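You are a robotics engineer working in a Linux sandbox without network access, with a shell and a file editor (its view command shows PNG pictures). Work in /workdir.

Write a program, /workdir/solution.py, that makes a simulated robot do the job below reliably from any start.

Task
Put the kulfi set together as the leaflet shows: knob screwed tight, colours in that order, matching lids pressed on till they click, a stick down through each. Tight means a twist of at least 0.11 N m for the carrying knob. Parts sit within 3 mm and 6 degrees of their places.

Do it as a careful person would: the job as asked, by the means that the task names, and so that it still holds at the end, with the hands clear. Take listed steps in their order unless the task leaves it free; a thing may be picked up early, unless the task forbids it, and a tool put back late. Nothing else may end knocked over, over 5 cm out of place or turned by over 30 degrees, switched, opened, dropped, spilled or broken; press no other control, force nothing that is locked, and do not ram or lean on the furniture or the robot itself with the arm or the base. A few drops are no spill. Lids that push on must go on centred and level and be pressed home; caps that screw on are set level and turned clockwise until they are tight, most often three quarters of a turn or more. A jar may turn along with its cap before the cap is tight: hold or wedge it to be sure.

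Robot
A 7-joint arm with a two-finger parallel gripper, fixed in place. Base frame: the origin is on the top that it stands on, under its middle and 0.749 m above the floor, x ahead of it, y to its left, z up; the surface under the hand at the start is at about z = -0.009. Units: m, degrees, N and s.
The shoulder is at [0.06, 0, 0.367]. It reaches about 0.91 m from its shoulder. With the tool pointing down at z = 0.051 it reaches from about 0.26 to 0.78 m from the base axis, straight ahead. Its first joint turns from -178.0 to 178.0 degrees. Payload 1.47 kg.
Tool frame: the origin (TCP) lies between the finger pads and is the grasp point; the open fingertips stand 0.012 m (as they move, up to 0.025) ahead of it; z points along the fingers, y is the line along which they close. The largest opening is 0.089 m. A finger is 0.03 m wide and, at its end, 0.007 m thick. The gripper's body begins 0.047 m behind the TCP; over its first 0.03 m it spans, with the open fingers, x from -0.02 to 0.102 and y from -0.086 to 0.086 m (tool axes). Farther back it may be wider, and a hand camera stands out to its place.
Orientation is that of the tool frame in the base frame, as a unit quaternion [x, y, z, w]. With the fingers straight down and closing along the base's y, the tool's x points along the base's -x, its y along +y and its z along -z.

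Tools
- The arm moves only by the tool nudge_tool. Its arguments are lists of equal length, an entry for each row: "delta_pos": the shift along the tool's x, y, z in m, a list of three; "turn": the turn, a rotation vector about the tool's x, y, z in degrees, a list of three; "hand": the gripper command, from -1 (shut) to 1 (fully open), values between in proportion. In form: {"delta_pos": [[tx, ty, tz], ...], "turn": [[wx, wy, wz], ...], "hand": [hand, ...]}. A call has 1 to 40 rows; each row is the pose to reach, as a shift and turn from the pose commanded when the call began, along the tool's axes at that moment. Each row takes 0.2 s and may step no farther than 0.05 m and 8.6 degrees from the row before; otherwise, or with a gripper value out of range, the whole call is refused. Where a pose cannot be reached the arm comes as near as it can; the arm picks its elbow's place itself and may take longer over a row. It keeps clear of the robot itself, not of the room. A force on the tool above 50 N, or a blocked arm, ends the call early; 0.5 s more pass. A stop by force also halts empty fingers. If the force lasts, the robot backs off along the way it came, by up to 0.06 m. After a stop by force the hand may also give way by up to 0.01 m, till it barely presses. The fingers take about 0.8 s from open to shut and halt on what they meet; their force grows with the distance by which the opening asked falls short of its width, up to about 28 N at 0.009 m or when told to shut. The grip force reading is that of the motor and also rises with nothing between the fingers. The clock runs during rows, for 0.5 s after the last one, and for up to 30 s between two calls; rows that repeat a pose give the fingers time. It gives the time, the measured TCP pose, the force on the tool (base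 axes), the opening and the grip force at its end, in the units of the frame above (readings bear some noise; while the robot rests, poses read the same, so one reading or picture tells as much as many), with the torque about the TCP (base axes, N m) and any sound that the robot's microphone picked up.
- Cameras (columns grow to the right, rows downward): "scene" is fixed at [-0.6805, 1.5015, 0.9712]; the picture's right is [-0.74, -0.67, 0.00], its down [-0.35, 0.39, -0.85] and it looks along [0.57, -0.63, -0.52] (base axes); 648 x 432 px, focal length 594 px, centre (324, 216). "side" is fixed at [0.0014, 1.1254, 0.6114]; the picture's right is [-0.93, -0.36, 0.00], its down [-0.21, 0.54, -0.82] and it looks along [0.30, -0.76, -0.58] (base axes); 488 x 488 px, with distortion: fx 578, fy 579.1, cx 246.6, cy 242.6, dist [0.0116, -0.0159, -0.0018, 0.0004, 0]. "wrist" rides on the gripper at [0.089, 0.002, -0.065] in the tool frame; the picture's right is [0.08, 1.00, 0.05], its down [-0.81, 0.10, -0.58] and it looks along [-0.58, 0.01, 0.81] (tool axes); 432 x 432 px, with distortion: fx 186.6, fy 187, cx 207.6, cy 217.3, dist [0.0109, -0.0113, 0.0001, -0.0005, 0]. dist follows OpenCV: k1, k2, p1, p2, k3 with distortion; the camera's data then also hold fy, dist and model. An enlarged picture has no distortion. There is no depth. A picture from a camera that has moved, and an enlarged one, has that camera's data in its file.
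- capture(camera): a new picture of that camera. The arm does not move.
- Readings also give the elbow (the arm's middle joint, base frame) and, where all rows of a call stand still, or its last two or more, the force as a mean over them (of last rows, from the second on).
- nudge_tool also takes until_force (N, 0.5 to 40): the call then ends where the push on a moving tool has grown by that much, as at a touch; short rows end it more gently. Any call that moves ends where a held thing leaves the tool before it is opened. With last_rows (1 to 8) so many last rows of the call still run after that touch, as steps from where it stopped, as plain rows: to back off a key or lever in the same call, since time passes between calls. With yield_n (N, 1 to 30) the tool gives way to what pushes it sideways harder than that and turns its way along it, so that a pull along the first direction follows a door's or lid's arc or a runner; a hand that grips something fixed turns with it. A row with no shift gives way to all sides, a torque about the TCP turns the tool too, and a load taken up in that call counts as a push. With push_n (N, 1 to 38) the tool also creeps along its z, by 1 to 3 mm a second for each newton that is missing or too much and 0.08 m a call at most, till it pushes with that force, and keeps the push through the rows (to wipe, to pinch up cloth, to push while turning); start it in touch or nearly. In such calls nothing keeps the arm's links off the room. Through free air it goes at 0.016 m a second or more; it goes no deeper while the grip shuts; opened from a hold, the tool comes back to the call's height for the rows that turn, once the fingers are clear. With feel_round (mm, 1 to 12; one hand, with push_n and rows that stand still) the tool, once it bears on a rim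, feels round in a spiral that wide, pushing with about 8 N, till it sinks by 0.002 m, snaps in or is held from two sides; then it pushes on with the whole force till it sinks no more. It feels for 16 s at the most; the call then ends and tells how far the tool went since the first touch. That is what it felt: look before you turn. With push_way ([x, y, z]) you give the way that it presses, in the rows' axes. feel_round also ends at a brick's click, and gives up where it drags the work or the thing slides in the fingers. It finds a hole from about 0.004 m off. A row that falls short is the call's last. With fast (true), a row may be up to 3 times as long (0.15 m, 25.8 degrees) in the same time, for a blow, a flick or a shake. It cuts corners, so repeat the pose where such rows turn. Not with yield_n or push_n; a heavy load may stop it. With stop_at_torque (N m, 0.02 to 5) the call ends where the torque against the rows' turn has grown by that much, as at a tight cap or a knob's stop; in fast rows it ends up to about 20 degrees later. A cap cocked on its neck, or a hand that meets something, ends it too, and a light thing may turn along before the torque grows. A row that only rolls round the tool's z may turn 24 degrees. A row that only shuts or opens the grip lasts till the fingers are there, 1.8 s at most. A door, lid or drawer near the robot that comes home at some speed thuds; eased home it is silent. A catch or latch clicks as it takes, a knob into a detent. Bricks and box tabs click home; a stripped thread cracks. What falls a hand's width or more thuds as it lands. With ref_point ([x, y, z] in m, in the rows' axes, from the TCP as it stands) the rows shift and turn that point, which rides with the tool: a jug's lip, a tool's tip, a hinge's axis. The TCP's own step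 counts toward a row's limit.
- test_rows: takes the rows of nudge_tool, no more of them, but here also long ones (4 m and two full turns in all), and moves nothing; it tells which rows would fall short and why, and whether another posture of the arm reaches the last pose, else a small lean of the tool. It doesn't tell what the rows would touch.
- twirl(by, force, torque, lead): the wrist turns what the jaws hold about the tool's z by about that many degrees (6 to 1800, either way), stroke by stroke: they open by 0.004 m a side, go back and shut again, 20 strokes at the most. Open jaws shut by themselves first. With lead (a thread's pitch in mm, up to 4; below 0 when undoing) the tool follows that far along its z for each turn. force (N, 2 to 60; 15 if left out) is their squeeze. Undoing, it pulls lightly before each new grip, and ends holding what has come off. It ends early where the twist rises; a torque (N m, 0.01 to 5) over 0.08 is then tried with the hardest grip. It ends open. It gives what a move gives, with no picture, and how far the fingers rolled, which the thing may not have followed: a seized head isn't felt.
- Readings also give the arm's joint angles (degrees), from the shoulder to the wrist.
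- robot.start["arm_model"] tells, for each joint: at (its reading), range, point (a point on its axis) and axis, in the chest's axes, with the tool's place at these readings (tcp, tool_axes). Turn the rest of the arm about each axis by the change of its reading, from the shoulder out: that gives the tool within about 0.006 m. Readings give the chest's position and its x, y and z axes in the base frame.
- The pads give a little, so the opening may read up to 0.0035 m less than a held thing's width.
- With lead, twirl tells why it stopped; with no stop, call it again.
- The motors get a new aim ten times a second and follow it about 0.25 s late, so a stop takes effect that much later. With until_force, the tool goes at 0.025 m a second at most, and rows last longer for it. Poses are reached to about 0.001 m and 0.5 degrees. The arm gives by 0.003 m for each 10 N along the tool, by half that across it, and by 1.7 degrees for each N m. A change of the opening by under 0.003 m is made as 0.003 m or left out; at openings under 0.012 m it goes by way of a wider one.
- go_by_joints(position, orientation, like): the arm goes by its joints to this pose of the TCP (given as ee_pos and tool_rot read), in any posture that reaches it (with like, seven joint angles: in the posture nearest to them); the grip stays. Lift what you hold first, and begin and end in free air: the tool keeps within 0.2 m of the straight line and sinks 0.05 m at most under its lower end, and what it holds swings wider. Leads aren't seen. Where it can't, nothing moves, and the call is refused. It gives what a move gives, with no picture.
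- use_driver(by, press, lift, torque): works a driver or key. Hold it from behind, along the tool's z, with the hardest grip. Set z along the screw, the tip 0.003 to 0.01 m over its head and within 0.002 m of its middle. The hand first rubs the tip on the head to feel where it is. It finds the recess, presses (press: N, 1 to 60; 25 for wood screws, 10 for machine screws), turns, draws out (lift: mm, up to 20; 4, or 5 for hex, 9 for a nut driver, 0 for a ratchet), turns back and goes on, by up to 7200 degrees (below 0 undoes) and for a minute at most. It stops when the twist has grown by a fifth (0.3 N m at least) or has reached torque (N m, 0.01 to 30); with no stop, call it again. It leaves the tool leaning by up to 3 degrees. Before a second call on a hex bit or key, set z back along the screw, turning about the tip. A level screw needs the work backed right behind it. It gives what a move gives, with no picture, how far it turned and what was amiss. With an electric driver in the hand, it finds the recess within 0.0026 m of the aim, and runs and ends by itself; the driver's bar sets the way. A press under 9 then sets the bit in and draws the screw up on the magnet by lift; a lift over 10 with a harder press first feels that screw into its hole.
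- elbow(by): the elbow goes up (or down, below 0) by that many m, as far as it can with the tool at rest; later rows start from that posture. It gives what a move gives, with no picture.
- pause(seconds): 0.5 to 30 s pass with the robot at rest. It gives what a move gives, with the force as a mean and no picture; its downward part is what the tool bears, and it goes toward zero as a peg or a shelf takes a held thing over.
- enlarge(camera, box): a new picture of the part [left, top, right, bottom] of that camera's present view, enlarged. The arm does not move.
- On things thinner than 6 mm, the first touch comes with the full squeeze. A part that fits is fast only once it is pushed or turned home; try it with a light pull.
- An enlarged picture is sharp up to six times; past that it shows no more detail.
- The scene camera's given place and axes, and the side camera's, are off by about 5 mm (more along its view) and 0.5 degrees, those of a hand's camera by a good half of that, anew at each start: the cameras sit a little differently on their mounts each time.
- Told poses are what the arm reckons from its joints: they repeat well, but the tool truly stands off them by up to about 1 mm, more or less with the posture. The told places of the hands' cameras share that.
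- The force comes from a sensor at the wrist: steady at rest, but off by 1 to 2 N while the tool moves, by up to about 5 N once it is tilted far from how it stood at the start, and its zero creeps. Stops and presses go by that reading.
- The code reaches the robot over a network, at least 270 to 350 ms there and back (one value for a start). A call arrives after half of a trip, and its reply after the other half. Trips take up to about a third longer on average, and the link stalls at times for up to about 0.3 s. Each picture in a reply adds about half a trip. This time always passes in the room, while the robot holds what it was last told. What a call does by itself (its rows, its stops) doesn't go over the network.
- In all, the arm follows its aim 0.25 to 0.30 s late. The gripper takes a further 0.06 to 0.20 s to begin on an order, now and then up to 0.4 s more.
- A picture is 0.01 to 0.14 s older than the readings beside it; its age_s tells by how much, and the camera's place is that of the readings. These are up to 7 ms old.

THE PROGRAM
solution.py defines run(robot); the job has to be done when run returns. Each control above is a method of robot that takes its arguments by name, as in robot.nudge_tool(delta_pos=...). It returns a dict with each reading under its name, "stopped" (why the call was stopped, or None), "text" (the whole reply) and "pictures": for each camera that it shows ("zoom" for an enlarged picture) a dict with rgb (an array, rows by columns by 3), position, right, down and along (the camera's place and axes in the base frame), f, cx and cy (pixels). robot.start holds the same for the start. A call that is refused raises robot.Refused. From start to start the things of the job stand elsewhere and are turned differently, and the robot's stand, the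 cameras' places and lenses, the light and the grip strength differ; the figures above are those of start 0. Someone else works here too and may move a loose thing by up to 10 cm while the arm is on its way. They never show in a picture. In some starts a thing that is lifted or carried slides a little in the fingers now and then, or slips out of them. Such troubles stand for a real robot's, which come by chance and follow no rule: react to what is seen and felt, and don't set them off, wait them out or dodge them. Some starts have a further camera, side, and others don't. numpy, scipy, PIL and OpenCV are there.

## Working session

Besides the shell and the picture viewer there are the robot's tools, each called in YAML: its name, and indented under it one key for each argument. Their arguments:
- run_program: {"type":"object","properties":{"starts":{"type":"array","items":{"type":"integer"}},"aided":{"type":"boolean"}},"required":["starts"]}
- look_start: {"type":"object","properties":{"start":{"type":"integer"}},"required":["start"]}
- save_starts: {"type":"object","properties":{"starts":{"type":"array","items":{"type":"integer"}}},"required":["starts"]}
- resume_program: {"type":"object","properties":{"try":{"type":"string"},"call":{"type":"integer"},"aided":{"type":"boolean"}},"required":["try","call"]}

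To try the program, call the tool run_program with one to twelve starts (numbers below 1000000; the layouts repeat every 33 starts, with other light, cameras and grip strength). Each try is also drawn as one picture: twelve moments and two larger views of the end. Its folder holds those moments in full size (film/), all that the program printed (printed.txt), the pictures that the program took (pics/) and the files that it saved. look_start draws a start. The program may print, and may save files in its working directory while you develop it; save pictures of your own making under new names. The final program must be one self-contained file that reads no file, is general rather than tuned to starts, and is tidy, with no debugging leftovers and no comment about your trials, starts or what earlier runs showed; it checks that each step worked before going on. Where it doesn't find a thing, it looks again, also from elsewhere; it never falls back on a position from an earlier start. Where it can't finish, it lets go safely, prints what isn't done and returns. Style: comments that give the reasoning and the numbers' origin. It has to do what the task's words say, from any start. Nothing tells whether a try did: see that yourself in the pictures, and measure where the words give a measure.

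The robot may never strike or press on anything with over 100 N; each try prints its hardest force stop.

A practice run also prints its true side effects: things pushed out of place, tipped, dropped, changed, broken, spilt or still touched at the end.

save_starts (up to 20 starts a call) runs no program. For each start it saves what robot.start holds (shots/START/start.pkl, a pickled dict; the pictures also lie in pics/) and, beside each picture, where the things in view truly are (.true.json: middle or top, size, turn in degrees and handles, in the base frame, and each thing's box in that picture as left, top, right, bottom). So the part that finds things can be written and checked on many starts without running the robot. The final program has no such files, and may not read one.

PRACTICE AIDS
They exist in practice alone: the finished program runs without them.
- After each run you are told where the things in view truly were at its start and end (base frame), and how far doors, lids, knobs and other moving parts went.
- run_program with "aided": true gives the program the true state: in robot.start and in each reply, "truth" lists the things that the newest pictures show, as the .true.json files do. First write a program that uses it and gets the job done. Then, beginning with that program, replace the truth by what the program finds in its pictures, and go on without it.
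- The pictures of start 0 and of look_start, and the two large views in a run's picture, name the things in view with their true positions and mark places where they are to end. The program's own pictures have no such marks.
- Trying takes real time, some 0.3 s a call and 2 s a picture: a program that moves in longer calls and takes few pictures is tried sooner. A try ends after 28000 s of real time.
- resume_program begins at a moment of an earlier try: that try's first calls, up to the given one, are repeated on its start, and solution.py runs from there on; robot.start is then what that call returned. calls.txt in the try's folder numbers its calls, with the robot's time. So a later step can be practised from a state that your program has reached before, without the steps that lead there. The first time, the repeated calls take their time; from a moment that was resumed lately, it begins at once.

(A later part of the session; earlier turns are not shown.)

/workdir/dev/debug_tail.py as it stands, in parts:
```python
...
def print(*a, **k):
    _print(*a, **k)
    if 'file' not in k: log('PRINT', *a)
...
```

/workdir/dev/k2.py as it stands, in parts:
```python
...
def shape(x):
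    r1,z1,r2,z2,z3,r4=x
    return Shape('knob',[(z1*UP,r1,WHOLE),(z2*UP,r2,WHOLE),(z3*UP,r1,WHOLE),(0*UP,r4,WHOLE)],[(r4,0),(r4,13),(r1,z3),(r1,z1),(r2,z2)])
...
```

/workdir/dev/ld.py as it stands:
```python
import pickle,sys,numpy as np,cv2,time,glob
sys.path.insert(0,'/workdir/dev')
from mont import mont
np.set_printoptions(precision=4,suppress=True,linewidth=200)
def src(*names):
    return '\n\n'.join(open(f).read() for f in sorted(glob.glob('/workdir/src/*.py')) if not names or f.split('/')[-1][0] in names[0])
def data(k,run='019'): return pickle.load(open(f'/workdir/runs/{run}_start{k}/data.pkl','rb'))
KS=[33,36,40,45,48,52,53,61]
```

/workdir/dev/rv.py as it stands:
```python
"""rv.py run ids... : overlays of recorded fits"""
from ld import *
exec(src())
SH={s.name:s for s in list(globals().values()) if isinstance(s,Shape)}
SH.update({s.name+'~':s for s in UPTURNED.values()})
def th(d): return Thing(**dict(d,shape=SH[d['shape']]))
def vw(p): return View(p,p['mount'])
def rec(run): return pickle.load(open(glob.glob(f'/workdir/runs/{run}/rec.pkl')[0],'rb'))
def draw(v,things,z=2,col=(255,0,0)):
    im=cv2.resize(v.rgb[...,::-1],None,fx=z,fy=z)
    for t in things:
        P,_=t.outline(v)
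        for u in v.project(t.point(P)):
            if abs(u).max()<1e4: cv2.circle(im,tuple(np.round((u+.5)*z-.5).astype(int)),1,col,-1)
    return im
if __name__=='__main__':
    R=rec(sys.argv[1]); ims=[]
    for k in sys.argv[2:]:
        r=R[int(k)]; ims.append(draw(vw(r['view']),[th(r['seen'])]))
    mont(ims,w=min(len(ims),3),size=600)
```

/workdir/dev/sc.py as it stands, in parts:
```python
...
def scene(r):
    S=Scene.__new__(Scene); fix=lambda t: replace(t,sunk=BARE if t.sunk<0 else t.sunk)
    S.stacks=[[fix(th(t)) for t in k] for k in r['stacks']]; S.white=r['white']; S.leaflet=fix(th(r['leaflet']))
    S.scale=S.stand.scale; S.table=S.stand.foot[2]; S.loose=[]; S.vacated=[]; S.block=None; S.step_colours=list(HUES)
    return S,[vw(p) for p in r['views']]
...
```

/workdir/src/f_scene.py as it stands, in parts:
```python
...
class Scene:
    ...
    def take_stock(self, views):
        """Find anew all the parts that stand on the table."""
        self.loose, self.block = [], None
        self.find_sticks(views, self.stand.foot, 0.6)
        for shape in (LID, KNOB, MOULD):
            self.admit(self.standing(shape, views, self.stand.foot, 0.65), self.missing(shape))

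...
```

View /workdir/runs/039_start1009/film.png

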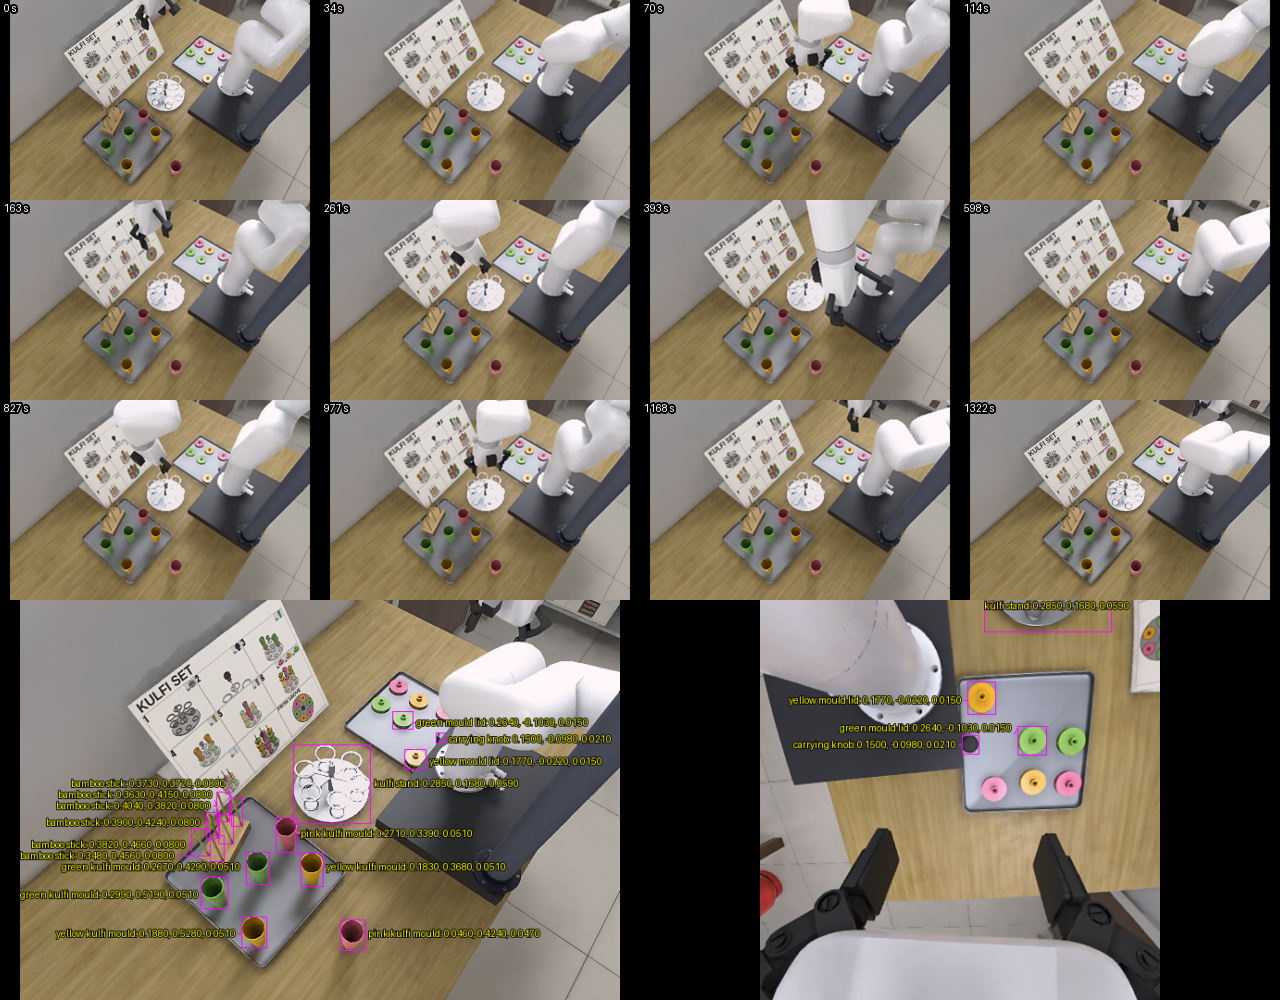

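```bash
cd /workdir; cat src/h_*.py
```

```text
# ------------------------------------------------------------------------------------------ job

SWEEP_STEP = 23
SWEEP = np.arange(-130, 101, SWEEP_STEP)    # bearings from the shoulder that take in the whole table
TIGHT = 0.2             # N m: the task's 0.11, and as much again for the sensor's error
ATTEMPTS = 10           # at each step


class Job:
    """The leaflet's steps, one after the other."""

    def __init__(self, robot):
        self.arm = Arm(robot)
        self.camera = Camera(robot, self.arm)
        self.scene = self.planner = None
        self.route = None       # the way that the hand last came down, while it is down
        self.held = None        # the part in the fingers, in the tool frame
        self.origin = None      # the route by which it can be put back
        self.free_force = self.arm.force    # the force's reading with nothing in touch

    # ---- getting about

    def room(self, points):
        """How far points are within the space that is free for travelling."""
        if self.scene is None:      # the leaflet and the wall begin beyond this radius
            around = 0.47 - norm(level(points - SHOULDER))
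        else:
            around = self.scene.room(points) - 0.03
        return np.min([around, robot_room(points) - 0.01, points[..., 2] - (CRUISE - 0.02)], axis=0)

    def outline(self):
        """Points on the hand and its load, in the tool frame."""
        return np.concatenate([hand_corners(self.arm.gap)] + ([self.held.rim_points()[::6]] if self.held else []))

    def travel(self, joints):
        self.rise()
        self.arm.travel(joints, self.outline(), self.room)

    def approach(self, route):
        """Travel to a route's gate and come down to hover."""
        try:
            self.travel(route.joints)
            if not self.arm.reaches([route.hover, route.grip - 0.008 * UP], route.rot):
                raise Setback("the way down is out of reach")
            self.route = route
            self.arm.move(route.hover, step=0.02, still=2)
        except Setback as setback:
            if not isinstance(setback, Slipped):
                self.planner.failed.append(route)
            raise

    def hover(self):
        """Go back up to the height from which the hand looks."""
        arm, way = self.arm, self.route.hover - self.route.grip
        if arm.aim[2] < self.route.hover[2] - MM:
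            arm.move(arm.aim + way * (self.route.hover[2] - arm.aim[2]) / way[2], step=0.012, still=2)

    def rise(self):
        """Go back up to cruising height by the way that the hand came."""
        if self.route and norm(self.arm.pos - self.route.gate) > 0.015:
            self.hover()
            self.arm.move(self.route.gate, self.route.rot, step=0.025)
        self.route = None

    # ---- looking

    def go_to_look(self, pos, rot):
        """Go to the first of these poses that suits the arm; tells whether that worked."""
        self.rise()
        cost, joints = easiest(pos, rot)
        points = placed(self.outline(), pos, rot)
        tight = (self.room(points) if self.scene else points[..., 2] - (CRUISE - 0.02)).min(axis=-1) < 0
        cost += effort(self.arm.joints, joints) + 3 * abs(WRIST_SIDE) + (np.arange(len(pos)) + UNFIT * tight)[:, None]
        try:
            if cost.min() < UNFIT:
                self.travel(joints[np.unravel_index(cost.argmin(), cost.shape)])
                self.arm.rest()
        except Slipped:
            raise
        except Setback:
            return False
        return cost.min() < UNFIT

    def sweep(self, bearings, radii=(0.37,)):
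        """Pictures of the table from high up, a near and a far one from each of these places."""
        views = []
        if heading(self.arm.pos - SHOULDER) > np.mean(bearings):
            bearings = bearings[::-1]
        for bearing, radius in itertools.product(bearings, radii):
            # Held sideways, the camera sees from the robot's foot out to the arm's reach.
            rot = about("z", bearing) @ about("y", -10) @ tool_axes(90, 18)
            eyes = level(SHOULDER) + radius * toward(bearing) + np.outer([0.53, 0.49], UP)
            if self.go_to_look(eyes - rot @ self.camera.place, rot):
                for outward in (-9, 31):
                    views.append(self.camera.zoom(eyes[0] - about("z", bearing) @ about("y", -outward) @ UP, 0.45))
        if not views:
            raise Setback("the arm gets to no place from which to look")
        return views

    def circle(self, middle, radius):
        """Pictures of a place from all round, at two leans and several distances."""
        views = []
        for yaw, lean, distance in ((-130, 18, 0.36), (-75, 0, 0.26), (0, 0, 0.3), (75, 0, 0.26), (130, 18, 0.36)):
            rot = tool_axes(heading(middle - SHOULDER) + yaw, lean)
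            places = [self.camera.standpoint(middle, rot, distance + more) for more in (0, 0.05, 0.1, 0.15)]
            if self.go_to_look(np.array(places), rot):
                views.append(self.camera.zoom(middle, radius))
        return views

    def study(self):
        """Find the stand, calibrate the camera on it, read the leaflet and find the parts."""
        self.arm.move(level(self.arm.pos) + 0.42 * UP)      # well above the leaflet
        for offset in (0, 8, -8, 4):
            try:
                views = self.sweep(SWEEP + offset)
                stand = find_stand(views)
                stand, mount_error = calibrate(stand, self.circle(stand.point(45 * UP), 0.11))
                for view in views:
                    view.correct(mount_error)
                self.scene = Scene(stand, views)
            except Setback as setback:
                trouble = setback
            else:
                self.camera.mount_error = mount_error
                self.planner = Planner(self.scene, self.arm)
                self.scene.take_stock(views)
                return
        raise trouble

    def look_round(self, shape, attempt):
        """Find the stand and the loose parts again, and any of this shape that have fallen.  Each
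        attempt looks from other places."""
        scene = self.scene
        bearings = SWEEP + wrap(9 * attempt, SWEEP_STEP)
        bearings = bearings[abs(bearings - heading(scene.stand.foot - SHOULDER)) < 110]
        views = self.sweep(bearings) if attempt < 3 else self.sweep(bearings, (0.33, 0.55))
        scene.follow_stand(views, 0.12)
        close = self.circle(scene.stand.point(45 * UP), 0.11)
        if close:
            scene.follow_stand(close, 0.01)
        scene.take_stock(views + close)
        missing = scene.missing(shape, self.held)
        strays = scene.strays(shape, views + close, missing) if missing else []
        # It takes close views from the side to tell which way up a part lies, and at what slope.
        for _ in range(3):
            best = plainest(part for part in strays if missing[part.colour])
            close = best and self.circle(best.middle, 0.09)
            if close:
                part = plainest(fit_widely(part, close, 4, shift=2 * MM, turn=3, pivot=part.middle, reach=4 * MM)
                                for part in filter(best.same, strays))
                if part.match > SEEN - 0.05:
                    scene.admit([scene.coloured(part, close)], missing)
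            strays = [part for part in strays if best and not best.same(part)]

    def close_up(self, thing, margin):
        """A picture of as much of a thing as stands out of what holds it."""
        points = thing.rim_points()
        points = points[thing.local(points)[:, 2] > thing.sunk]
        return self.camera.zoom(points.mean(axis=0), norm(points - points.mean(axis=0)).max() + margin)

    def measure(self, thing):
        """A thing as a close picture shows it, with its plainest rim in the right place."""
        seen = fit_widely(thing, [self.close_up(thing, 0.02)], 4, shift=(1.5 * MM, 1.5 * MM, MM), turn=1,
                          pivot=thing.head, reach=4 * MM)
        if seen.match < GLIMPSED or norm(level(seen.head - thing.head)) > 5 * MM:
            raise Unseen(f"the {thing.name} is not where it should be")
        return seen

    def recheck(self, part):
        """A loose part as it shows from the hovering hand, which also notices new neighbours."""
        scene = self.scene
        if part.sunk == HOLE_DEPTH:
            scene.find_sticks([self.camera.zoom(scene.block.point(80 * UP), 0.1)], scene.block.foot, 0.15)
            seen = next(filter(part.same, scene.loose), None)
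        else:
            view = self.camera.zoom(part.middle, 0.085)
            scene.forget(part)
            if part.tilt:       # its pose is known better than one picture tells it
                seen = fit(part, [view], (MM, MM, 0), (0, 0, 1), pivot=part.middle, reach=3 * MM)
            else:
                seen = fit_widely(part, [view], 4, shift=3 * MM, reach=6 * MM)
                if seen.match < SEEN:       # it may stand askew on a tray's rim
                    seen = fit_widely(part, [view], 6, shift=3 * MM, turn=6, pivot=part.middle, reach=6 * MM)
            if seen.match > (GLIMPSED if part.tilt else SEEN):
                scene.loose.append(seen)
                for shape in (MOULD, LID):
                    scene.admit(scene.standing(shape, [view], part.foot, 0.13), Counter(list(HUES)))
        if seen not in scene.loose or norm(level(seen.middle - part.middle)) > 8 * MM:
            raise Unseen(f"the {part.name} is no longer where it was")
        return seen

    def measure_held(self):
        """See how the part sits in the fingers; tells whether that is about as it was gripped."""
        part = self.carried()
        if part.shape is STICK and not self.route.has_view:     # they hide a stick that they hold crosswise
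            return True
        seen = (fit_held_stick if part.shape is STICK else fit_held)(part, self.close_up(part, 0.012), self.arm.rot)
        if seen.match > GLIMPSED:
            self.hold(seen)
        return seen.match > GLIMPSED

    # ---- handling

    def hold(self, part):
        self.held = replace(part, sunk=BARE).moved(-self.arm.pos, self.arm.rot.T, self.arm.pos)

    def carried(self):
        """The held part in the base frame."""
        return self.held.moved(self.arm.pos, self.arm.rot)

    def pose_for(self, goal):
        """The TCP and tool axes that bring the held part to `goal`."""
        part = self.carried()
        turn = swing(part.axis, goal.axis)
        return goal.foot + turn @ (self.arm.pos - part.foot), turn @ self.arm.rot

    def straddle(self, part):
        """Come down round a part from hovering, with a last look before the fingers get to it."""
        arm, route = self.arm, self.route
        pos, rot = grip_pose(part, route.yaw, route.lean)
        if self.planner.room(pos, rot, part) < -MM:
            raise Setback(f"something now stands beside the {part.name}")
        arm.move(pos + 0.04 * unit(route.hover - route.grip), rot, step=0.02, still=2)
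        if not part.lying:      # a lying part may show edge on from here
            self.measure(part)
        # Beside a lying stick the fingertips feel for the table.  Beside other parts they may come down
        # on something low, such as a tray's rim, as long as they get past the waist.
        flat = part.lying and part.shape is STICK
        if arm.feel(pos - flat * 3 * MM * UP, force=5, step=0.001 if part.lying else 0.005):
            tips = self.outline() @ arm.rot[2] + arm.pos[2]
            if tips.min() > max(part.waist[2] - 3 * MM, part.bottom + 3 * MM):
                self.planner.failed.append(route)
                raise Setback(f"the fingers met something on the way to the {part.name}")
            if flat:
                return part.moved(arm.pos - pos)
            arm.move(arm.aim + MM * UP)
        return part

    def close(self, part):
        arm = self.arm
        arm.set_gap(max(part.width - MM * HANDLING[part.shape].squeeze, 0))
        if not max(part.width - 4.2 * MM, 1.5 * MM) < arm.opening < part.width + 3 * MM:    # the pads give a little
            arm.set_gap(part.width + FINGER_ROOM)
            raise Setback(f"the fingers missed the {part.name}")
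        arm.held_width = arm.opening
        self.hold(part)

    def let_go(self):
        part, self.held = self.held, None
        self.arm.set_gap(part.width + FINGER_ROOM)

    def choose(self, seat):
        """The route to a part that suits this seat, and the poses to which it can be taken so."""
        def rank(part):
            # What has fallen on the stand is in the way.  Taking the nearest part frees the way to
            # the rest, and lying parts need the most room.
            return not self.scene.over_stand(part), part.lying, norm(part.foot - SHOULDER)

        def options():
            parts = sorted((part for part in self.scene.loose if part.name == seat.name), key=rank)
            yield from ((part, [seat]) for part in parts if part.shape is seat.shape)
            for part in parts:      # one that lies on its head or hemmed in has to be laid down anew
                for tilt in (*HANDLING[part.shape].righted, HANDLING[part.shape].fallen):
                    yield part, self.scene.free_poses(part, tilt)

        trouble = f"no {seat.name} is in sight"
        for part, goals in options():
            poses = [part]
            if part.lying and part.shape is STICK:      # its ends are alike
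                poses.append(part.moved(0, part.rot @ about("x", 180) @ part.rot.T, part.middle))
            try:
                return self.planner.route(poses, LEANS if seat in goals and not part.lying else FALLEN_LEANS, goals=goals), goals
            except Setback as setback:
                trouble = setback
        raise Unseen(trouble)

    def fetch(self, seat):
        """Pick up a part that suits this seat."""
        self.rise()
        route, goals = self.choose(seat)
        self.arm.set_gap(route.part.width + FINGER_ROOM)
        self.approach(route)
        part = self.straddle(self.recheck(route.part))
        self.close(part)
        self.scene.forget(part)
        self.origin = replace(route, part=part)
        if seat not in goals:
            self.origin = self.planner.route(goals, [route.lean], setting=True)
            self.put_back()
            raise Unseen(f"the {part.name} could only be laid down anew")
        if part.shape is not STICK and not part.tilt:
            self.scene.vacated.append(part.foot)

    def put_back(self):
        """Set the held part down on the table."""
        route = self.origin
        self.approach(route)
        self.measure_held()
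        pos, rot = self.pose_for(route.part)
        self.arm.move(pos + route.hover - route.grip, rot)
        self.arm.feel(pos - 0.008 * UP)
        self.let_go()
        self.scene.loose.append(route.part)

    def lower(self, seat, offset):
        """Set the held part down on its seat, upright; tells whether it went in all the way."""
        arm, entry = self.arm, seat.scale * MM * HANDLING[seat.shape].entry
        home, rot = self.pose_for(seat.moved(offset))
        arm.move(home + (entry + 0.015) * UP, rot, step=0.015)
        # Friction leaves the arm a little off its aim, and alike all the way down.
        arm.move(home + (entry + 0.005) * UP, step=0.004)
        home = home + level(arm.aim - arm.pos)
        met = entry > 0.02 and (arm.feel(home + (entry - 0.014) * UP) or arm.feel(home + 0.008 * UP, force=5, step=0.005))
        met = met or arm.feel(home - 0.008 * UP)
        # A knob on its stud's chamfer, or a mould on its socket's rim, stops over 3 mm high.  A stick
        # that is through its lid finds the rest of the way.
        high = seat.foot[2] + (entry - 0.02 if seat.shape is STICK else 2.5 * MM)
        if self.carried().foot[2] > high and seat.shape is not STICK:
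            self.measure_held()     # it may just have slid down in the fingers
        if met and self.carried().foot[2] < high:
            return True
        if seat.shape is KNOB:      # if it holds against a light pull, its thread has caught after all
            arm.move(arm.aim + 3 * MM * UP, step=MM, still=2)
            if arm.force[2] < self.free_force[2] - 3:
                arm.move(arm.aim - 3 * MM * UP, step=MM)
                return True
        arm.move(level(arm.aim) + (home[2] + entry + 0.008) * UP, step=0.01)
        return False

    def set_down(self, stack):
        """Carry the held part to the top of a stack and seat it there."""
        arm, shape = self.arm, self.held.shape
        handling = HANDLING[shape]
        lean = np.degrees(np.arctan2(self.held.axis[0], -self.held.axis[2]))
        self.approach(self.planner.route([seat_on(stack, shape)], [lean], setting=True))
        # Where a part stops high, it is looked at again, and then tried round about the aim.
        around = toward(np.array([180, 0, 120, 300, 240, 60]) + self.route.yaw)
        for offsets in ([0 * UP], [0 * UP, *around], [0 * UP, *(1.9 * around @ about("z", 30))]):
            self.hover()
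            seat = seat_on(stack[:-1] + [self.measure(stack[-1])] if self.route.has_view else stack, shape)
            arm.feel(*self.pose_for(seat.moved(MM * (seat.scale * handling.entry + 20) * UP)), force=5, step=0.005)
            arm.rest()
            in_sight = self.measure_held()
            self.free_force = arm.force
            for offset in offsets:
                if self.lower(seat, 1.2 * MM * handling.play * offset):
                    return seat
            if not in_sight and shape is not STICK:
                raise Unseen(f"the {shape.name} sits askew in the fingers")
        self.planner.failed.append(self.route)
        raise Unseen(f"the {shape.name} does not go into its seat")

    def press(self):
        """Press the held lid down till it snaps.  Push fits take up to 35 N."""
        arm = self.arm
        for _ in range(25):
            push = arm.force - self.free_force
            if "snap" in arm.heard or push[2] > 41:
                break
            # The arm yields sideways as it presses; following that force keeps the stand in place.
            arm.move(arm.aim - 1.5 * MM * UP + 0.15 * MM * level(push), still=2)
        arm.move(arm.aim + 0.3 * MM * push[2] * UP)
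        if "snap" not in arm.heard:
            raise Setback("the lid did not snap")

    def turn_knob(self, slack):
        """Turn the held knob by half a turn at most; tells whether it got tight.  `slack` is the torque's
        reading with nothing in touch."""
        arm = self.arm
        # Stops come late, so the turn is slow, lest the thread be strained.
        if arm.roll(180, step=4.6, advance=0.5 * MM, stop_at_torque=0.08):
            for _ in range(8):
                arm.roll(2, still=2)
                if arm.moment[2] - slack > TIGHT:
                    return True
        return False

    def free_rings(self):
        """Where the robot's plate overhangs a ring, carry the stand out from under it by the held knob.
        The table is free toward the leaflet, and 0.04 m leave the stand within its place."""
        arm, scene = self.arm, self.scene
        shifts = np.outer(np.linspace(0, 0.04, 21), unit(level(scene.leaflet.rot[:, 1])))
        room = robot_room(scene.stand.point(RINGS) + shifts[:, None]).min(axis=1)
        shift = shifts[np.minimum(room, 0.036).argmax()]        # a lid's radius and 10 mm
        if shift.any():
            for way in (6 * MM * UP, shift, -6 * MM * UP):
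                arm.move(arm.aim + way, step=0.002, still=2)
            scene.move_stand(scene.stand.moved(shift))

    def screw(self, stack):
        """Turn the knob down by half turns till it is tight."""
        arm, knob = self.arm, stack[-1]
        self.rise()
        arm.set_gap(knob.width + FINGER_ROOM)
        self.approach(self.planner.route([knob], [0], roll=-90))
        self.straddle(knob.moved(level(self.measure(knob).head - knob.head)))
        start = arm.aim_rot
        for _ in range(24):     # the thread has five to eight turns of 1 mm
            slack = arm.moment[2]
            self.close(stack[-1])
            try:
                if self.turn_knob(slack):
                    return self.free_rings()
            finally:
                self.let_go()
            stack[-1] = stack[-1].moved(-0.5 * MM * UP)
            arm.roll(-angle_between(start[:, 0], arm.aim_rot[:, 0]))
        raise Setback("the knob does not get tight")

    def inspect(self, stack):
        """See that the part last fitted on a stack sits there, now that the hand has let go."""
        if not (self.route and self.route.has_view):
            self.approach(self.planner.route(stack[-1:], LEANS, setting=True))
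        self.hover()
        try:
            self.measure(stack[-1])
        except Unseen:
            if stack[-1].shape in (MOULD, STICK):       # knob and lids are known to be fast
                stack.pop()
            raise

    def fit_part(self, stack, shape):
        """Fetch a part, fit it on the stack, and see that it sits there."""
        if stack[-1].shape is not shape:
            if not self.held:
                self.fetch(seat_on(stack, shape))
            self.arm.heard = ""
            seat = self.set_down(stack)
            if shape is LID:
                self.press()
            self.let_go()
            stack.append(seat)
        if shape is KNOB:
            self.screw(stack)
        self.inspect(stack)

    def persist(self, stack, shape):
        """Carry out one step.  After a setback the part is gripped anew.  If something was not where
        it should be, or setbacks go on, everything is looked at again."""
        lost = False
        for attempt in range(ATTEMPTS):
            try:
                if self.held and self.origin.part.sunk != HOLE_DEPTH:       # the block's holes are too tight for that
                    self.put_back()
                if lost:
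                    self.look_round(shape, attempt)
                    lost = False
                return self.fit_part(stack, shape)
            except Setback as setback:
                trouble, lost = setback, lost or isinstance(setback, Unseen) or attempt % 3 == 2
                if isinstance(setback, Slipped):
                    self.held = None
        raise trouble

    def steps(self):
        """The leaflet's steps as (stack, shape of the part that goes on it)."""
        centre, *rings = self.scene.stacks
        rings.sort(key=lambda stack: norm(stack[0].foot - SHOULDER))
        by_step = sorted(rings, key=lambda stack: self.scene.step_colours.index(stack[0].colour))
        return ([(centre, KNOB)] + [(ring, MOULD) for ring in by_step]
                + [(ring, LID) for ring in rings[::-1]] + [(ring, STICK) for ring in rings])

    def withdraw(self):
        """Leave the hand empty and clear of everything."""
        with contextlib.suppress(Setback):
            if self.held:
                self.put_back()
        with contextlib.suppress(Setback):
            self.rise()


def run(robot):
    job, steps = Job(robot), []
    try:
        job.study()
        steps = job.steps()
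        while steps:
            job.persist(*steps[0])
            steps.pop(0)
    except (Setback, robot.Refused) as trouble:
        left = Counter(shape.name for _, shape in steps)
        print(f"Stopped: {trouble}.  Not fitted:", ", ".join(f"{count} x {name}" for name, count in left.items()) or "all")
    job.withdraw()
```

```bash
cd /workdir/dev; cat v6.py; echo ------; cat sc.py; echo -----; cat debug_tail.py; diff ../backup/src_035/g_*.py ../src/g_*.py; diff ../backup/src_035/b_*.py ../src/b_*.py
```

```text
from u3 import *
R=rec('035_start238'); S,V=scene(R[0]); S.take_stock(V)
shifts = np.outer(np.linspace(0, 0.04, 21), unit(level(S.leaflet.rot[:, 1])))
room = robot_room(S.stand.point(RINGS) + shifts[:, None]).min(axis=1); sh=shifts[np.minimum(room, 0.036).argmax()]; print(sh,norm(sh))
S.stacks[0].append(seat_on(S.stacks[0],KNOB)); S.move_stand(S.stand.moved(sh))
J=Job.__new__(Job); J.scene=S; J.planner=Planner(S,A)
for stack,shape in J.steps()[1:7]:
    seat=seat_on(stack,shape); r,g=J.choose(seat); S.forget(r.part); o=J.planner.route([seat],[r.lean],setting=True); stack.append(seat)
    print(r.joints.round(),r.lean,seat in g,desc(J.planner,r,r.part),desc(J.planner,o,seat),round(o.cost,1),'plate',round(robot_room(placed(hand_corners(seat.width+FINGER_ROOM),o.grip,o.rot)).min()*1000))
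------
from rv import *
def scene(r):
    S=Scene.__new__(Scene); fix=lambda t: replace(t,sunk=BARE if t.sunk<0 else t.sunk)
    S.stacks=[[fix(th(t)) for t in k] for k in r['stacks']]; S.white=r['white']; S.leaflet=fix(th(r['leaflet']))
    S.scale=S.stand.scale; S.table=S.stand.foot[2]; S.loose=[]; S.vacated=[]; S.block=None; S.step_colours=list(HUES)
    return S,[vw(p) for p in r['views']]
def show(t): return f"{t.name} {np.round(t.foot*1000,1)} tilt {t.tilt:.1f} hd {heading(t.axis):.0f} m {t.match:.2f}"
class A: joints=np.array([30,0,0,110,0,70,0.])
def desc(P,x,t): return f"| r {norm(level(x.grip-SHOULDER)):.2f} y {wrap(x.yaw-heading(x.grip-SHOULDER)):.0f} f{family(x.joints)} room {P.room(x.grip,x.rot,t)*1000:.0f}"
-----


# ======== debug
import time as _time, pickle as _pickle, traceback as _tb, os as _os
np.set_printoptions(precision=1, suppress=True, linewidth=200)
_LOG = open('log.txt', 'w'); _REC = []; _S = {'n': 0, 't': 0, 't0': _time.time()}
def log(*a): print(f"[{_S['n']} {_S['t']:.0f}s]", *a, file=_LOG, flush=True)
class _Spy:
    def __init__(s, r): s.r = r; s.start = r.start; s.Refused = r.Refused
    def __getattr__(s, k):
        def f(**kw):
            try: R = getattr(s.r, k)(**kw)
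            except s.r.Refused as e: log('REFUSED', k, e, np.round(kw.get('like', 0))); raise
            _S['n'] += 1; _S['t'] = R.get('t', _S['t'])
            if R.get('heard'): log('heard', R['heard'], R['ee_pos'], R['finger_gap'])
            if R.get('stopped') and 'asked' not in R['stopped'] or 'out of reach' in R['text'] or 'fall short' in R['text']: log('TEXT', k, R.get('ee_pos'), R.get('finger_gap'), R.get('force'), R['text'].split('chest axes')[-1].split('\n', 1)[-1][:400].replace('\n', ' | '))
            return R
        return f
def _show(t): return f"{t.name}{'~' * (t.shape in UPTURNED.values())} {t.foot*1000} tilt {angle_between(t.axis, UP):.1f} m {t.match:.2f}"
def _wrap(cls, name, after=None, before=None):
    g = getattr(cls, name)
    def f(s, *a, **k):
        if before: log(name + '>', before(s, *a, **k))
        r = g(s, *a, **k)
        if after: log(name, after(s, r, *a, **k))
        return r
    setattr(cls, name, f)
def _pic(v): return dict(rgb=v.rgb, f=v.focal, cx=v.centre[0]+.5, cy=v.centre[1]+.5, position=v.told_eye, right=v.told_axes[:,0], down=v.told_axes[:,1], along=v.told_axes[:,2], mount=v.mount_error)
def _th(t): return dict(vars(t), shape=t.shape.name + '~' * (t.shape in UPTURNED.values()))
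_fw = fit_widely
def fit_widely(guess, views, tries, **k):
    r = _fw(guess, views, tries, **k); who = _tb.extract_stack()[-2].name
    who = [f.name for f in _tb.extract_stack()[:-1] if f.name[0] != '<' and f.name != 'plainest'][-1]
    if who == 'measure': who += '_' + _tb.extract_stack()[-3].name
    if who not in ('sight_stand', 'strays'):
        ax = k.get('axes', _S['job'].arm.rot)
        log(f'  #{len(_REC)}', who, _show(r), 'd(tool)', (r.head - guess.head) @ ax * 1000, 'turn', rotation_vector(r.rot @ guess.rot.T) @ ax)
        _REC.append(dict(who=who, guess=_th(guess), seen=_th(r), view=_pic(views[0]), k=k, pos=_S['job'].arm.pos, rot=_S['job'].arm.rot, gap=_S['job'].arm.opening))
    return r
_fs = fit_held_stick
def fit_held_stick(guess, view, rot):
    r = _fs(guess, view, rot)
    log(f'  #{len(_REC)}', 'heldstick', _show(r), 'dfoot(tool)', (r.foot - guess.foot) @ rot * 1000, 'turn', rotation_vector(r.rot @ guess.rot.T) @ rot)
    _REC.append(dict(who='heldstick', guess=_th(guess), seen=_th(r), view=_pic(view), k={}, pos=_S['job'].arm.pos, rot=rot, gap=_S['job'].arm.opening))
    return r
_wrap(Job, 'study', lambda s, r: f"{_show(s.scene.stand)} s {s.scene.scale:.3f} mount {s.camera.mount_error*[1000,1000,1000,10,10,10]} {s.scene.step_colours}")
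_wrap(Scene, 'take_stock', lambda s, r, v, held=None: _REC.append(dict(who='stock', views=[_pic(x) for x in v], stacks=[[_th(t) for t in k] for k in s.stacks], white=s.white, leaflet=_th(s.leaflet))) or f'#{len(_REC)-1}' + ''.join('\n      ' + _show(t) for t in s.loose))
_wrap(Scene, 'follow_stand', lambda s, r, v, h: _show(s.stand) + f' yaw {heading(s.stand.rot[:,0]):.1f}')
_wrap(Job, 'approach', lambda s, r, R: f"at {s.arm.joints.round()}", lambda s, R: f"grip {R.grip*1000} yaw {wrap(R.yaw-heading(R.grip-SHOULDER)):.0f} lean {R.lean:.0f} q {R.joints.round()}")
_wrap(Job, 'recheck', lambda s, r, p: _show(r))
_wrap(Job, 'look_round', lambda s, r, sh, a: str([len(k) for k in s.scene.stacks]) + ''.join('\n      * ' + _show(t) for t in s.scene.loose if t.shape is sh))
_wrap(Job, 'put_back', lambda s, r: f'{s.arm.pos*1000}')
_wrap(Job, 'close', lambda s, r, p: f"opening {s.arm.opening*1000:.1f} of {p.scale*HANDLING[p.shape].width:.1f} held {s.held.foot*1000} F {s.arm.force} q {s.arm.joints.round()}")
_wrap(Job, 'lower', lambda s, r, seat, o: f"{r} off {o*1000} foot-seat {(s.carried().foot-seat.foot)*1000} F {s.arm.force-s.free_force} q {s.arm.joints.round()}")
_wrap(Job, 'press', lambda s, r: f"{r} F {s.arm.force-s.free_force} max {_S.pop('F', 0)}", lambda s: _S.pop('F', 0) is None or '')
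_wrap(Job, 'screw', lambda s, r, k: f"{r} M {_S['M']*100} F {s.arm.force} z {s.arm.pos*1000}")
_wrap(Job, 'persist', None, lambda s, k, sh: f"======== {k[0].colour} {sh.name} r {norm(level(k[0].foot-SHOULDER)):.3f} real {_time.time()-_S['t0']:.0f}")
_rd = Arm.read
def _read(s, R):
    _rd(s, R)
    if norm(s.force) > norm(_S.get('F', np.zeros(3))): _S['F'] = s.force
    if s.moment[2] > _S.get('M', np.zeros(3))[2]: _S['M'] = s.moment
Arm.read = _read
def _si(s, *a):
    Exception.__init__(s, *a); log('SETBACK', type(s).__name__, *a); _print(_S['n'], *a)
Setback.__init__ = _si
_ji = Job.__init__
def _init(s, r): _S['job'] = s; _ji(s, r)
Job.__init__ = _init
_run = run; _print = print
def print(*a, **k):
    _print(*a, **k)
    if 'file' not in k: log('PRINT', *a)
def run(robot):
    try: _run(_Spy(robot))
    except Exception: log(_tb.format_exc()); _print(_tb.format_exc()[-200:])
    finally: _pickle.dump(_REC, open('rec.pkl', 'wb')); log('end real', _time.time() - _S['t0'])
137c137,138
<         return np.min([things, trays.min(axis=-1), self.scene.room(corners).min(axis=-1) - 0.01], axis=0)
---
>         fixtures = np.minimum(self.scene.room(corners) - 0.01, robot_room(corners))
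>         return np.min([things, trays.min(axis=-1), fixtures.min(axis=-1)], axis=0)
84c84
<     """How far the elbow and the wrist stay from the pole, and the hand from the shoulder."""
---
>     """How far the elbow, the forearm and the wrist stay from the pole, and the hand from the shoulder."""
85a86
>     forearm = np.linspace(limbs[0], limbs[-1], 7)[1:-1]
88c89,90
<     return np.minimum(norm(level(limbs) - POLE).min(axis=0) - 0.115, np.maximum(norm(level(hand)), hand[..., 2]) - 0.155)
---
>     return np.min([norm(level(limbs) - POLE).min(axis=0) - 0.115, norm(level(forearm) - POLE).min(axis=0) - 0.09,
>                    np.maximum(norm(level(hand)), hand[..., 2]) - 0.155], axis=0)
100,101c102,105
<     possible = (spare.min(axis=-1) > 3) & (room > 0)
<     possible &= (family(joints) > 0) | (abs(joints[..., 2]) <= 90) & (joints[..., 5] > 0)
---
>     usual = family(joints) == 0
>     cost += usual * np.maximum(abs(joints[..., 2]) - 90, 0) / 30
>     possible = (spare.min(axis=-1) > 3) & (room > 0) & (~usual | (abs(joints[..., 2]) < 120) & (joints[..., 5] > 0))
>     possible &= abs(joints[..., 0] + joints[..., 2]) < 180      # the pole bars the way round the back
211c215
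<         """Go straight in joint space, in pieces short enough for go_by_joints to take."""
---
>         """Go straight in joint space, in pieces that go_by_joints takes; tells whether it took them all."""
219,223c223
<             if not halvings:
<                 raise Setback("the arm finds no way there")
<             self.swing_to((self.joints + joints) / 2, halvings - 1)
<             self.swing_to(joints, halvings - 1)
<             return
---
>             return halvings > 0 and all(self.swing_to(end, halvings - 1) for end in ((self.joints + joints) / 2, joints))
228a229
>         return True
231c232
<         """A posture to pass on the way to `goal`, or None where the direct way is clear.
---
>         """The postures by which to get to `goal`: that alone where the direct way is clear.
241c242
<         clear = np.minimum(room(pos[..., None, :] + outline @ inverse(rot)).min(axis=-1), arm_room(paths))
---
>         clear = np.minimum(room(pos[..., None, :] + outline @ inverse(rot)).min(axis=-1), arm_room(paths) - 0.015)
244c245
<         return vias[best] if lack[0] > lack[best] else None
---
>         return [vias[best], goal] if lack[0] > lack[best] else [goal]
253a255
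>         passed = []
255,258c257,262
<             via = self.detour(leg, outline, room)
<             if via is not None:
<                 self.swing_to(via)
<             self.swing_to(leg)
---
>             for joints in self.detour(leg, outline, room):
>                 passed.append(self.joints)
>                 if not self.swing_to(joints):
>                     for joints in reversed(passed):     # from a dead end, other ways are barred too
>                         self.swing_to(joints)
>                     raise Setback("the arm finds no way there")
```

```bash
cd /workdir/dev; cat rv.py; cat u3.py | head -30; for d in ../runs/0[2-3]*; do if [ -f $d/rec.pkl ]; then n=${d##*start}; echo -n "$(basename $d):$((n%33)) "; fi; done; echo; du -sh ../runs; grep -h -A8 "black knob r" ../runs/029_start184/log.txt ../runs/025_start151/log.txt ../runs/023_start118/log.txt | cut -c1-200
```

```text
"""rv.py run ids... : overlays of recorded fits"""
from ld import *
exec(src())
SH={s.name:s for s in list(globals().values()) if isinstance(s,Shape)}
SH.update({s.name+'~':s for s in UPTURNED.values()})
def th(d): return Thing(**dict(d,shape=SH[d['shape']]))
def vw(p): return View(p,p['mount'])
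def rec(run): return pickle.load(open(glob.glob(f'/workdir/runs/{run}/rec.pkl')[0],'rb'))
def draw(v,things,z=2,col=(255,0,0)):
    im=cv2.resize(v.rgb[...,::-1],None,fx=z,fy=z)
    for t in things:
        P,_=t.outline(v)
        for u in v.project(t.point(P)):
            if abs(u).max()<1e4: cv2.circle(im,tuple(np.round((u+.5)*z-.5).astype(int)),1,col,-1)
    return im
if __name__=='__main__':
    R=rec(sys.argv[1]); ims=[]
    for k in sys.argv[2:]:
        r=R[int(k)]; ims.append(draw(vw(r['view']),[th(r['seen'])]))
    mont(ims,w=min(len(ims),3),size=600)
from sc import *
def job_at(run,k,shape):
    R=rec(run); S0,V0=scene(R[0]); S0.take_stock(V0)
    S,V=scene(R[k]); S.take_stock(V)
    S.vacated=[p.foot for p in S0.loose if p.shape is not STICK and not any(map(p.same,S.loose))]
    t=time.time(); miss=S.missing(shape); st=S.strays(shape,V,miss)
    for p in st: print('  stray',p.shape is shape,show(p))
    print(time.time()-t)
    J=Job.__new__(Job); J.scene=S; J.planner=Planner(S,A)
    return J,st
def plan(J,part,shape):
    S=J.scene
    S.loose=[p for p in S.loose if not part.same(p)]
    keep=S.loose; S.loose=[replace(p,colour='x') if p.name==part.name else p for p in keep]+[part]
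    stack=[k for k in S.stacks if NEXT_PART.get(k[-1].shape) is shape and (shape is STICK or k[0].colour==part.colour)][-1]
    seat=seat_on(stack,shape); t=time.time()
    try:
        r,g=J.choose(seat); print('pick lean',r.lean,'tilt',round(angle_between(-r.rot[:,2],UP)),desc(J.planner,r,r.part),'direct' if seat in g else len(g),round(time.time()-t,1))
        if seat not in g:
            o=J.planner.route(g,[r.lean],setting=True); print('   lay',show(o.part),'tilt',round(angle_between(-o.rot[:,2],UP)),desc(J.planner,o,o.part))
    except Setback as e: print(e,time.time()-t)
    S.loose=keep
if __name__=='__main__':
    J,st=job_at('031_start219',65,LID); p=plainest(st); plan(J,p,LID)
    plan(J,replace(p,rot=np.eye(3)),LID)
    J.scene.stacks[0].pop()
    plan(J,Thing(UPTURNED[KNOB],p.foot,p.scale,colour='black'),KNOB)
020_start66:0 020_start67:1 020_start85:19 020_start86:20 023_start100:1 023_start102:3 023_start107:8 023_start111:12 023_start114:15 023_start118:19 023_start119:20 023_start124:25 025_start100:1 025_start102:3 025_start107:8 025_start132:0 025_start135:3 025_start140:8 025_start144:12 025_start151:19 029_start165:0 029_start168:3 029_start173:8 029_start177:12 029_start184:19 029_start185:20 030_start34:1 030_start35:2 030_start37:4 030_start38:5 030_start39:6 030_start42:9 030_start43:10 030_start44:11 031_start132:0 031_start208:10 031_start209:11 031_start211:13 031_start212:14 031_start213:15 031_start214:16 031_start215:17 031_start219:21 031_start220:22 031_start221:23 031_start222:24 032_start34:1 032_start35:2 032_start37:4 032_start38:5 032_start39:6 032_start42:9 033_start213:15 033_start223:25 033_start224:26 033_start225:27 033_start226:28 033_start227:29 033_start228:30 033_start229:31 033_start230:32 033_start233:2 033_start235:4 033_start236:5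 034_start35:2 034_start37:4 034_start39:6 034_start42:9 035_start237:6 035_start238:7 035_start239:8 035_start240:9 035_start241:10 035_start242:11 035_start243:12 035_start244:13 035_start245:14 035_start246:15 035_start247:16 035_start248:17 037_start238:7 037_start248:17 037_start249:18 037_start251:20 037_start252:21 037_start260:29 037_start271:7 038_start271:7 038_start272:8 038_start279:15 038_start284:20 038_start298:1 038_start304:7 
14G	../runs
[63 86s] persist> ======== black knob r 0.281 real 113
[64 107s] approach> grip [ 154.6 -100.1   37.5] yaw 47 lean -25 q [ -5. -41. -18. 163. -19.  82. -10.]
[67 114s] approach at [ -6.  -9. -23. 171. -23.  42.  -8.]
[68 114s]   #1 recheck black knob [147.8 -97.6   2.3] tilt 0.0 m 0.65 d(tool) [-1.5 -2.5  0.2] turn [0. 0. 0.]
[68 114s] recheck black knob [147.8 -97.6   2.3] tilt 0.0 m 0.65
[70 117s]   #2 measure_straddle black knob [148.7 -97.5   2.6] tilt 0.2 m 0.64 d(tool) [ 0.5 -0.1 -0.7] turn [ 0.1  0.1 -0. ]
[72 122s] close opening 30.8 of 30.1 held [10.8 -0.4 35.1] F [-0.3 -0.2  0.8] q [ -8.  13. -25. 173. -28.  17.  -5.]
[72 122s] approach> grip [290.9 169.6 147.9] yaw -16 lean -25 q [ 35.  -9.  -3. 139.   5.  74.  10.]
[77 132s] approach at [ 33.  -6.  -0. 141.   6.  69.  10.]
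--
[64 87s] persist> ======== black knob r 0.281 real 141
[64 87s] SETBACK Unseen no black knob is in sight
[96 145s] follow_stand black stand [283.8 167.8   0.5] tilt 0.0 m 0.77 yaw -100.3
[111 173s] follow_stand black stand [285.4 167.4   0.5] tilt 0.0 m 0.77 yaw -100.5
[111 173s] take_stock #1
      stick [394.7 421.1   7.7] tilt 2.3 m 0.62
      stick [405.  379.1   7.8] tilt 0.5 m 0.63
      stick [381.9 462.2   7.8] tilt 2.1 m 0.55
      stick [350.1 452.4   7.7] tilt 0.9 m 0.59
--
[64 82s] persist> ======== black knob r 0.281 real 125
[65 104s] approach> grip [162.9 -96.   44.7] yaw 33 lean -30 q [  3. -33. -28. 156. -18.  85.   0.]
[68 110s] approach at [  6.  -1. -34. 164. -13.  47.  -6.]
[69 110s]   #1 recheck black knob [147.4 -96.9   2.8] tilt 0.0 m 0.62 d(tool) [-1.2  3.6  3.2] turn [0. 0. 0.]
[69 110s] recheck black knob [147.4 -96.9   2.8] tilt 0.0 m 0.62
[72 117s] grip opening 30.3 of 30.0 held [ 9.  -0.2 40.7] F [ 0.2  0.1 -0.4] q [  2.  16. -29. 168.  -2.  26. -16.]
[72 117s] approach> grip [294.6 160.5 152. ] yaw -74 lean -30 q [ 79. -37. -61. 150.  -5.  63.  70.]
[77 126s] approach at [ 79. -30. -63. 152.   0.  58.  63.]
[78 126s]   #2 measure_held black knob [286.2 168.  184.4] tilt 0.4 m 0.69 d(tool) [ 0.4 -0.3 -1. ] turn [-0.1 -0.2  0.1]
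```

```bash
cd /workdir/dev; cat > w0.py <<'E'
"""cache one scene per layout (parts as found) for planning checks"""
from sc import *
import re,os
from multiprocessing import Pool
runs={}
for d in sorted(glob.glob('/workdir/runs/0[23]*/rec.pkl'),reverse=True):
    n=os.path.basename(os.path.dirname(d))
    if n[:3]>='029': runs.setdefault(int(n.split('start')[1])%33,[]).append(n)
def tt(t): return dict(vars(t),shape=t.shape.name)
def one(L):
    best=None
    for n in runs[L]:
        try:
            R=rec(n); S,V=scene(R[0]); S.take_stock(V)
        except Exception as e: print(n,e); continue
        out=dict(run=n,stacks=R[0]['stacks'],white=R[0]['white'],leaflet=R[0]['leaflet'],views=[],loose=[tt(t) for t in S.loose],block=tt(S.block))
        if best is None or len(out['loose'])>len(best['loose']): best=out
        if len(S.loose)==19: break
    print(L,best['run'],len(best['loose']),flush=True)
    return L,best
if __name__=='__main__':
    print(sorted(runs))
    with Pool(2) as p: pickle.dump(dict(p.map(one,sorted(runs),1)),open('scenes.pkl','wb'))
E
time python3 w0.py; cat ../src/f_*.py | sed -n 1,140p
```

```text
[0, 1, 2, 3, 4, 5, 6, 7, 8, 9, 10, 11, 12, 13, 14, 15, 16, 17, 18, 19, 20, 21, 22, 23, 24, 25, 26, 27, 28, 29, 30, 31, 32]
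0 031_start132 19
1 038_start298 19
2 034_start35 19
3 029_start168 19
5 033_start236 19
6 034_start39 19
4 034_start37 18
8 038_start272 19
7 038_start271 19
9 035_start240 19
10 035_start241 19
11 035_start242 19
12 035_start243 19
13 035_start244 19
14 035_start245 18
16 035_start247 19
031_start213 list index out of range
15 038_start279 18
17 037_start248 19
18 037_start249 19
19 029_start184 18
20 038_start284 19
21 037_start252 19
22 031_start220 19
23 031_start221 19
24 031_start222 19
25 033_start223 19
26 033_start224 19
27 033_start225 19
28 033_start226 19
29 037_start260 19
30 033_start228 19
31 033_start229 19
32 033_start230 19
# ---------------------------------------------------------------------------------------- scene

# The outline of a thing in plain view is borne out to 0.65 or more, a wrong guess to 0.45 at most.
PLAIN = 0.65
SEEN = 0.52
GLIMPSED = 0.33         # for things that are partly hidden, and sought only where they should be
MOUNT_SPREAD = np.array([0.003] * 3 + [0.3] * 3)        # as stated for the hand's camera
SCALES = np.arange(0.85, 1.16, 0.015)       # the set's sizes, as they seem at a wrongly guessed height
TRAY_FLOOR = 0.004
SHELVES = (66, 106, 112, 122)       # heights (mm) of rings, moulds, lids and spouts on the stand


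def sight_stand(view, ground):
    """The empty stand as one picture shows it near the point `ground`.  Its size and distance are
    right only in their ratio."""
    fits = [fit_widely(best_pose(guess, [view], guess.foot, about("z", np.arange(0, 60, 2))), [view], 4,
                       shift=4 * MM, turn=(0, 0, 3), scale=0.02) for guess in spot(STAND, [view], ground, 0.14, SCALES)[:2]]
    return plainest(fits + [Thing(STAND, ground)])


def find_stand(views):
    """About where the empty stand is on the table."""
    for guess in spot(STAND, views, np.array([0.2, 0, 0]), 0.6, SCALES)[:3]:
        stand = plainest(sight_stand(view, guess.foot) for view in clearest(views, guess.foot))
        if stand.match > GLIMPSED:
            return stand
    raise Setback("the stand is not in sight")


def calibrate(stand, views):
    """The stand's pose and size, and the camera's mount error, from views taken all round it."""
    sightings = {view: sight_stand(view, stand.foot) for view in views}
    views = [view for view in views if sightings[view].match > SEEN]
    if len(views) < 4:
        raise Setback("the stand could not be viewed from all round")
    # In each view, foot = eye + the camera's shift + scale * ray.  That gives a start for the fit.
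    rays = [(sightings[view].foot - view.eye)[:, None] / sightings[view].scale for view in views]
    system = np.block([[np.eye(3), -view.axes, -ray] for view, ray in zip(views, rays)] + [[0.2 * np.eye(3, 7, 3)]])
    solved = np.linalg.lstsq(system, np.ravel([view.eye for view in views] + [np.zeros(3)]), rcond=None)[0]
    start = np.concatenate([np.zeros(7), solved[3:6] / MOUNT_SPREAD[:3], np.zeros(3)])
    stand = replace(sightings[views[0]], foot=solved[:3], scale=solved[6])
    stand = fit(stand, views, 5 * MM, (0, 0, 3), 0.03, MOUNT_SPREAD, reach=6 * MM, start=start)
    if min(match(stand, [view]) for view in views) < SEEN:
        raise Setback("the views of the stand disagree")
    return stand, views[0].mount_error


def find_leaflet(views, stand):
    """The leaflet faces the stand.  Its rows give its heading and distance, its columns the rest."""
    views = sorted(views, key=lambda view: norm(view.eye - stand.foot))[:12]
    away = heading(stand.foot - SHOULDER) + np.arange(-110, 110, 1.5)
    rows = Thing(Shape("rows", lines=[((-100, y, 0), (100, y, 0)) for y in LEAFLET_ROWS]), stand.foot)
    rows = best_pose(rows, views, stand.foot + np.arange(0.06, 0.32, 0.003)[:, None, None] * toward(away),
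                     about("z", away - 90) @ LEAFLET_SLOPE, thinning=6)
    leaflet = best_pose(replace(rows, shape=LEAFLET), views,
                        rows.foot + np.arange(-0.2, 0.2, 0.002)[:, None] * rows.rot[:, 0], rows.rot)
    leaflet = fit(leaflet, views, 3 * MM, 1, reach=4 * MM)
    if leaflet.match < SEEN:
        raise Setback("the leaflet is not in sight")
    return leaflet


class Scene:
    """What is known of the things on the table."""

    def __init__(self, stand, views):
        self.scale, self.table = stand.scale, stand.foot[2]
        self.leaflet = find_leaflet(views, stand)
        self.white = tint(self.leaflet, BLANK_PAPER, 5, views)
        self.step_colours = [self.colour(self.leaflet, spots, 3, views) for spots in STEP_MOULDS]
        ring_colours = [self.colour(self.leaflet, disc, 6, views) for disc in FROM_ABOVE]
        if sorted(self.step_colours) != sorted(HUES) or sorted(ring_colours) != sorted(2 * self.step_colours):
            raise Setback("the leaflet's colours could not be read")

        # The rings are alike; they are counted from the reader's right, as in the view from above.
        right = heading(self.leaflet.rot[:, 0])
        stand = replace(stand, rot=about("z", right + wrap(heading(stand.rot[:, 0]) - right, 60)), colour="black")
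        rings = [Thing(RING, stand.point(ring), self.scale, colour=colour) for ring, colour in zip(RINGS, ring_colours)]
        self.stacks = [[base] for base in [stand] + rings]
        self.block = None
        self.loose = []
        self.vacated = []       # places on the table from which parts have been taken

    @property
    def stand(self):
        return self.stacks[0][0]

    @property
    def things(self):
        return sum(self.stacks, self.loose)

    def colour(self, thing, spots, radius, views):
        return colour_name(tint(thing, spots, radius, views) / self.white)

    def ground(self, point):
        return level(point) + (self.table + TRAY_FLOOR) * UP

    def take_stock(self, views):
        """Find anew all the parts that stand on the table."""
        self.loose, self.block = [], None
        self.find_sticks(views, self.stand.foot, 0.6)
        for shape in (LID, KNOB, MOULD):
            self.admit(self.standing(shape, views, self.stand.foot, 0.65), self.missing(shape))

    def missing(self, shape, held=None):
        """The colours of those parts of this shape whose places are not known."""
        wanted = Counter({KNOB: ["black"], STICK: 6 * [""]}.get(shape, 2 * list(HUES)))
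        return wanted - Counter(thing.colour for thing in self.things + [held] if thing and thing.shape.name == shape.name)

    def admit(self, parts, wanted):
        """Add the clearest of these parts to those known, as many of each colour as are wanted."""
        for part in sorted(parts, key=lambda part: -part.match):
            if wanted[part.colour] > 0 and not any(map(part.same, self.things)):
                wanted[part.colour] -= 1
                self.loose.append(part)

    def forget(self, part):
        self.loose = [other for other in self.loose if not part.same(other)]

    def over_stand(self, part):
        return norm(level(self.stand.local(part.middle))) < 90

    def coloured(self, part, views):
        """The part with the colour that the views show, or with "?" for a colour that it can't have."""
        if part.shape is STICK:
            bamboo = self.colour(part, np.outer(np.arange(max(part.sunk, 0) + 5, 146, 5), UP), 0, views) == "yellow"
            return replace(part, colour="" if bamboo or part.sunk > 0 else "?")
        centre, radius = (part.local(part.middle), 10) if part.lying else part.shape.rims[0][:2]
        return replace(part, colour=self.colour(part, centre, 0.75 * radius, views) or "?")

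    def standing(self, shape, views, middle, half):
        """The parts of this shape that plainly stand on the table round `middle`."""
        for guess in spot(shape, views, self.ground(middle), half, [self.scale])[:20]:
            near = clearest(views, guess.head)
            part = fit(guess, near, 3 * MM, reach=4 * MM)
            on_table = abs(part.foot[2] - self.table) < 0.012 and robot_room(part.foot) > -0.02
            if part.match > PLAIN and on_table and not self.over_stand(part):
                yield self.coloured(part, near)

    def strays(self, shape, views, wanted):
real	5m24.249s
user	9m59.281s
sys	0m25.069s
```

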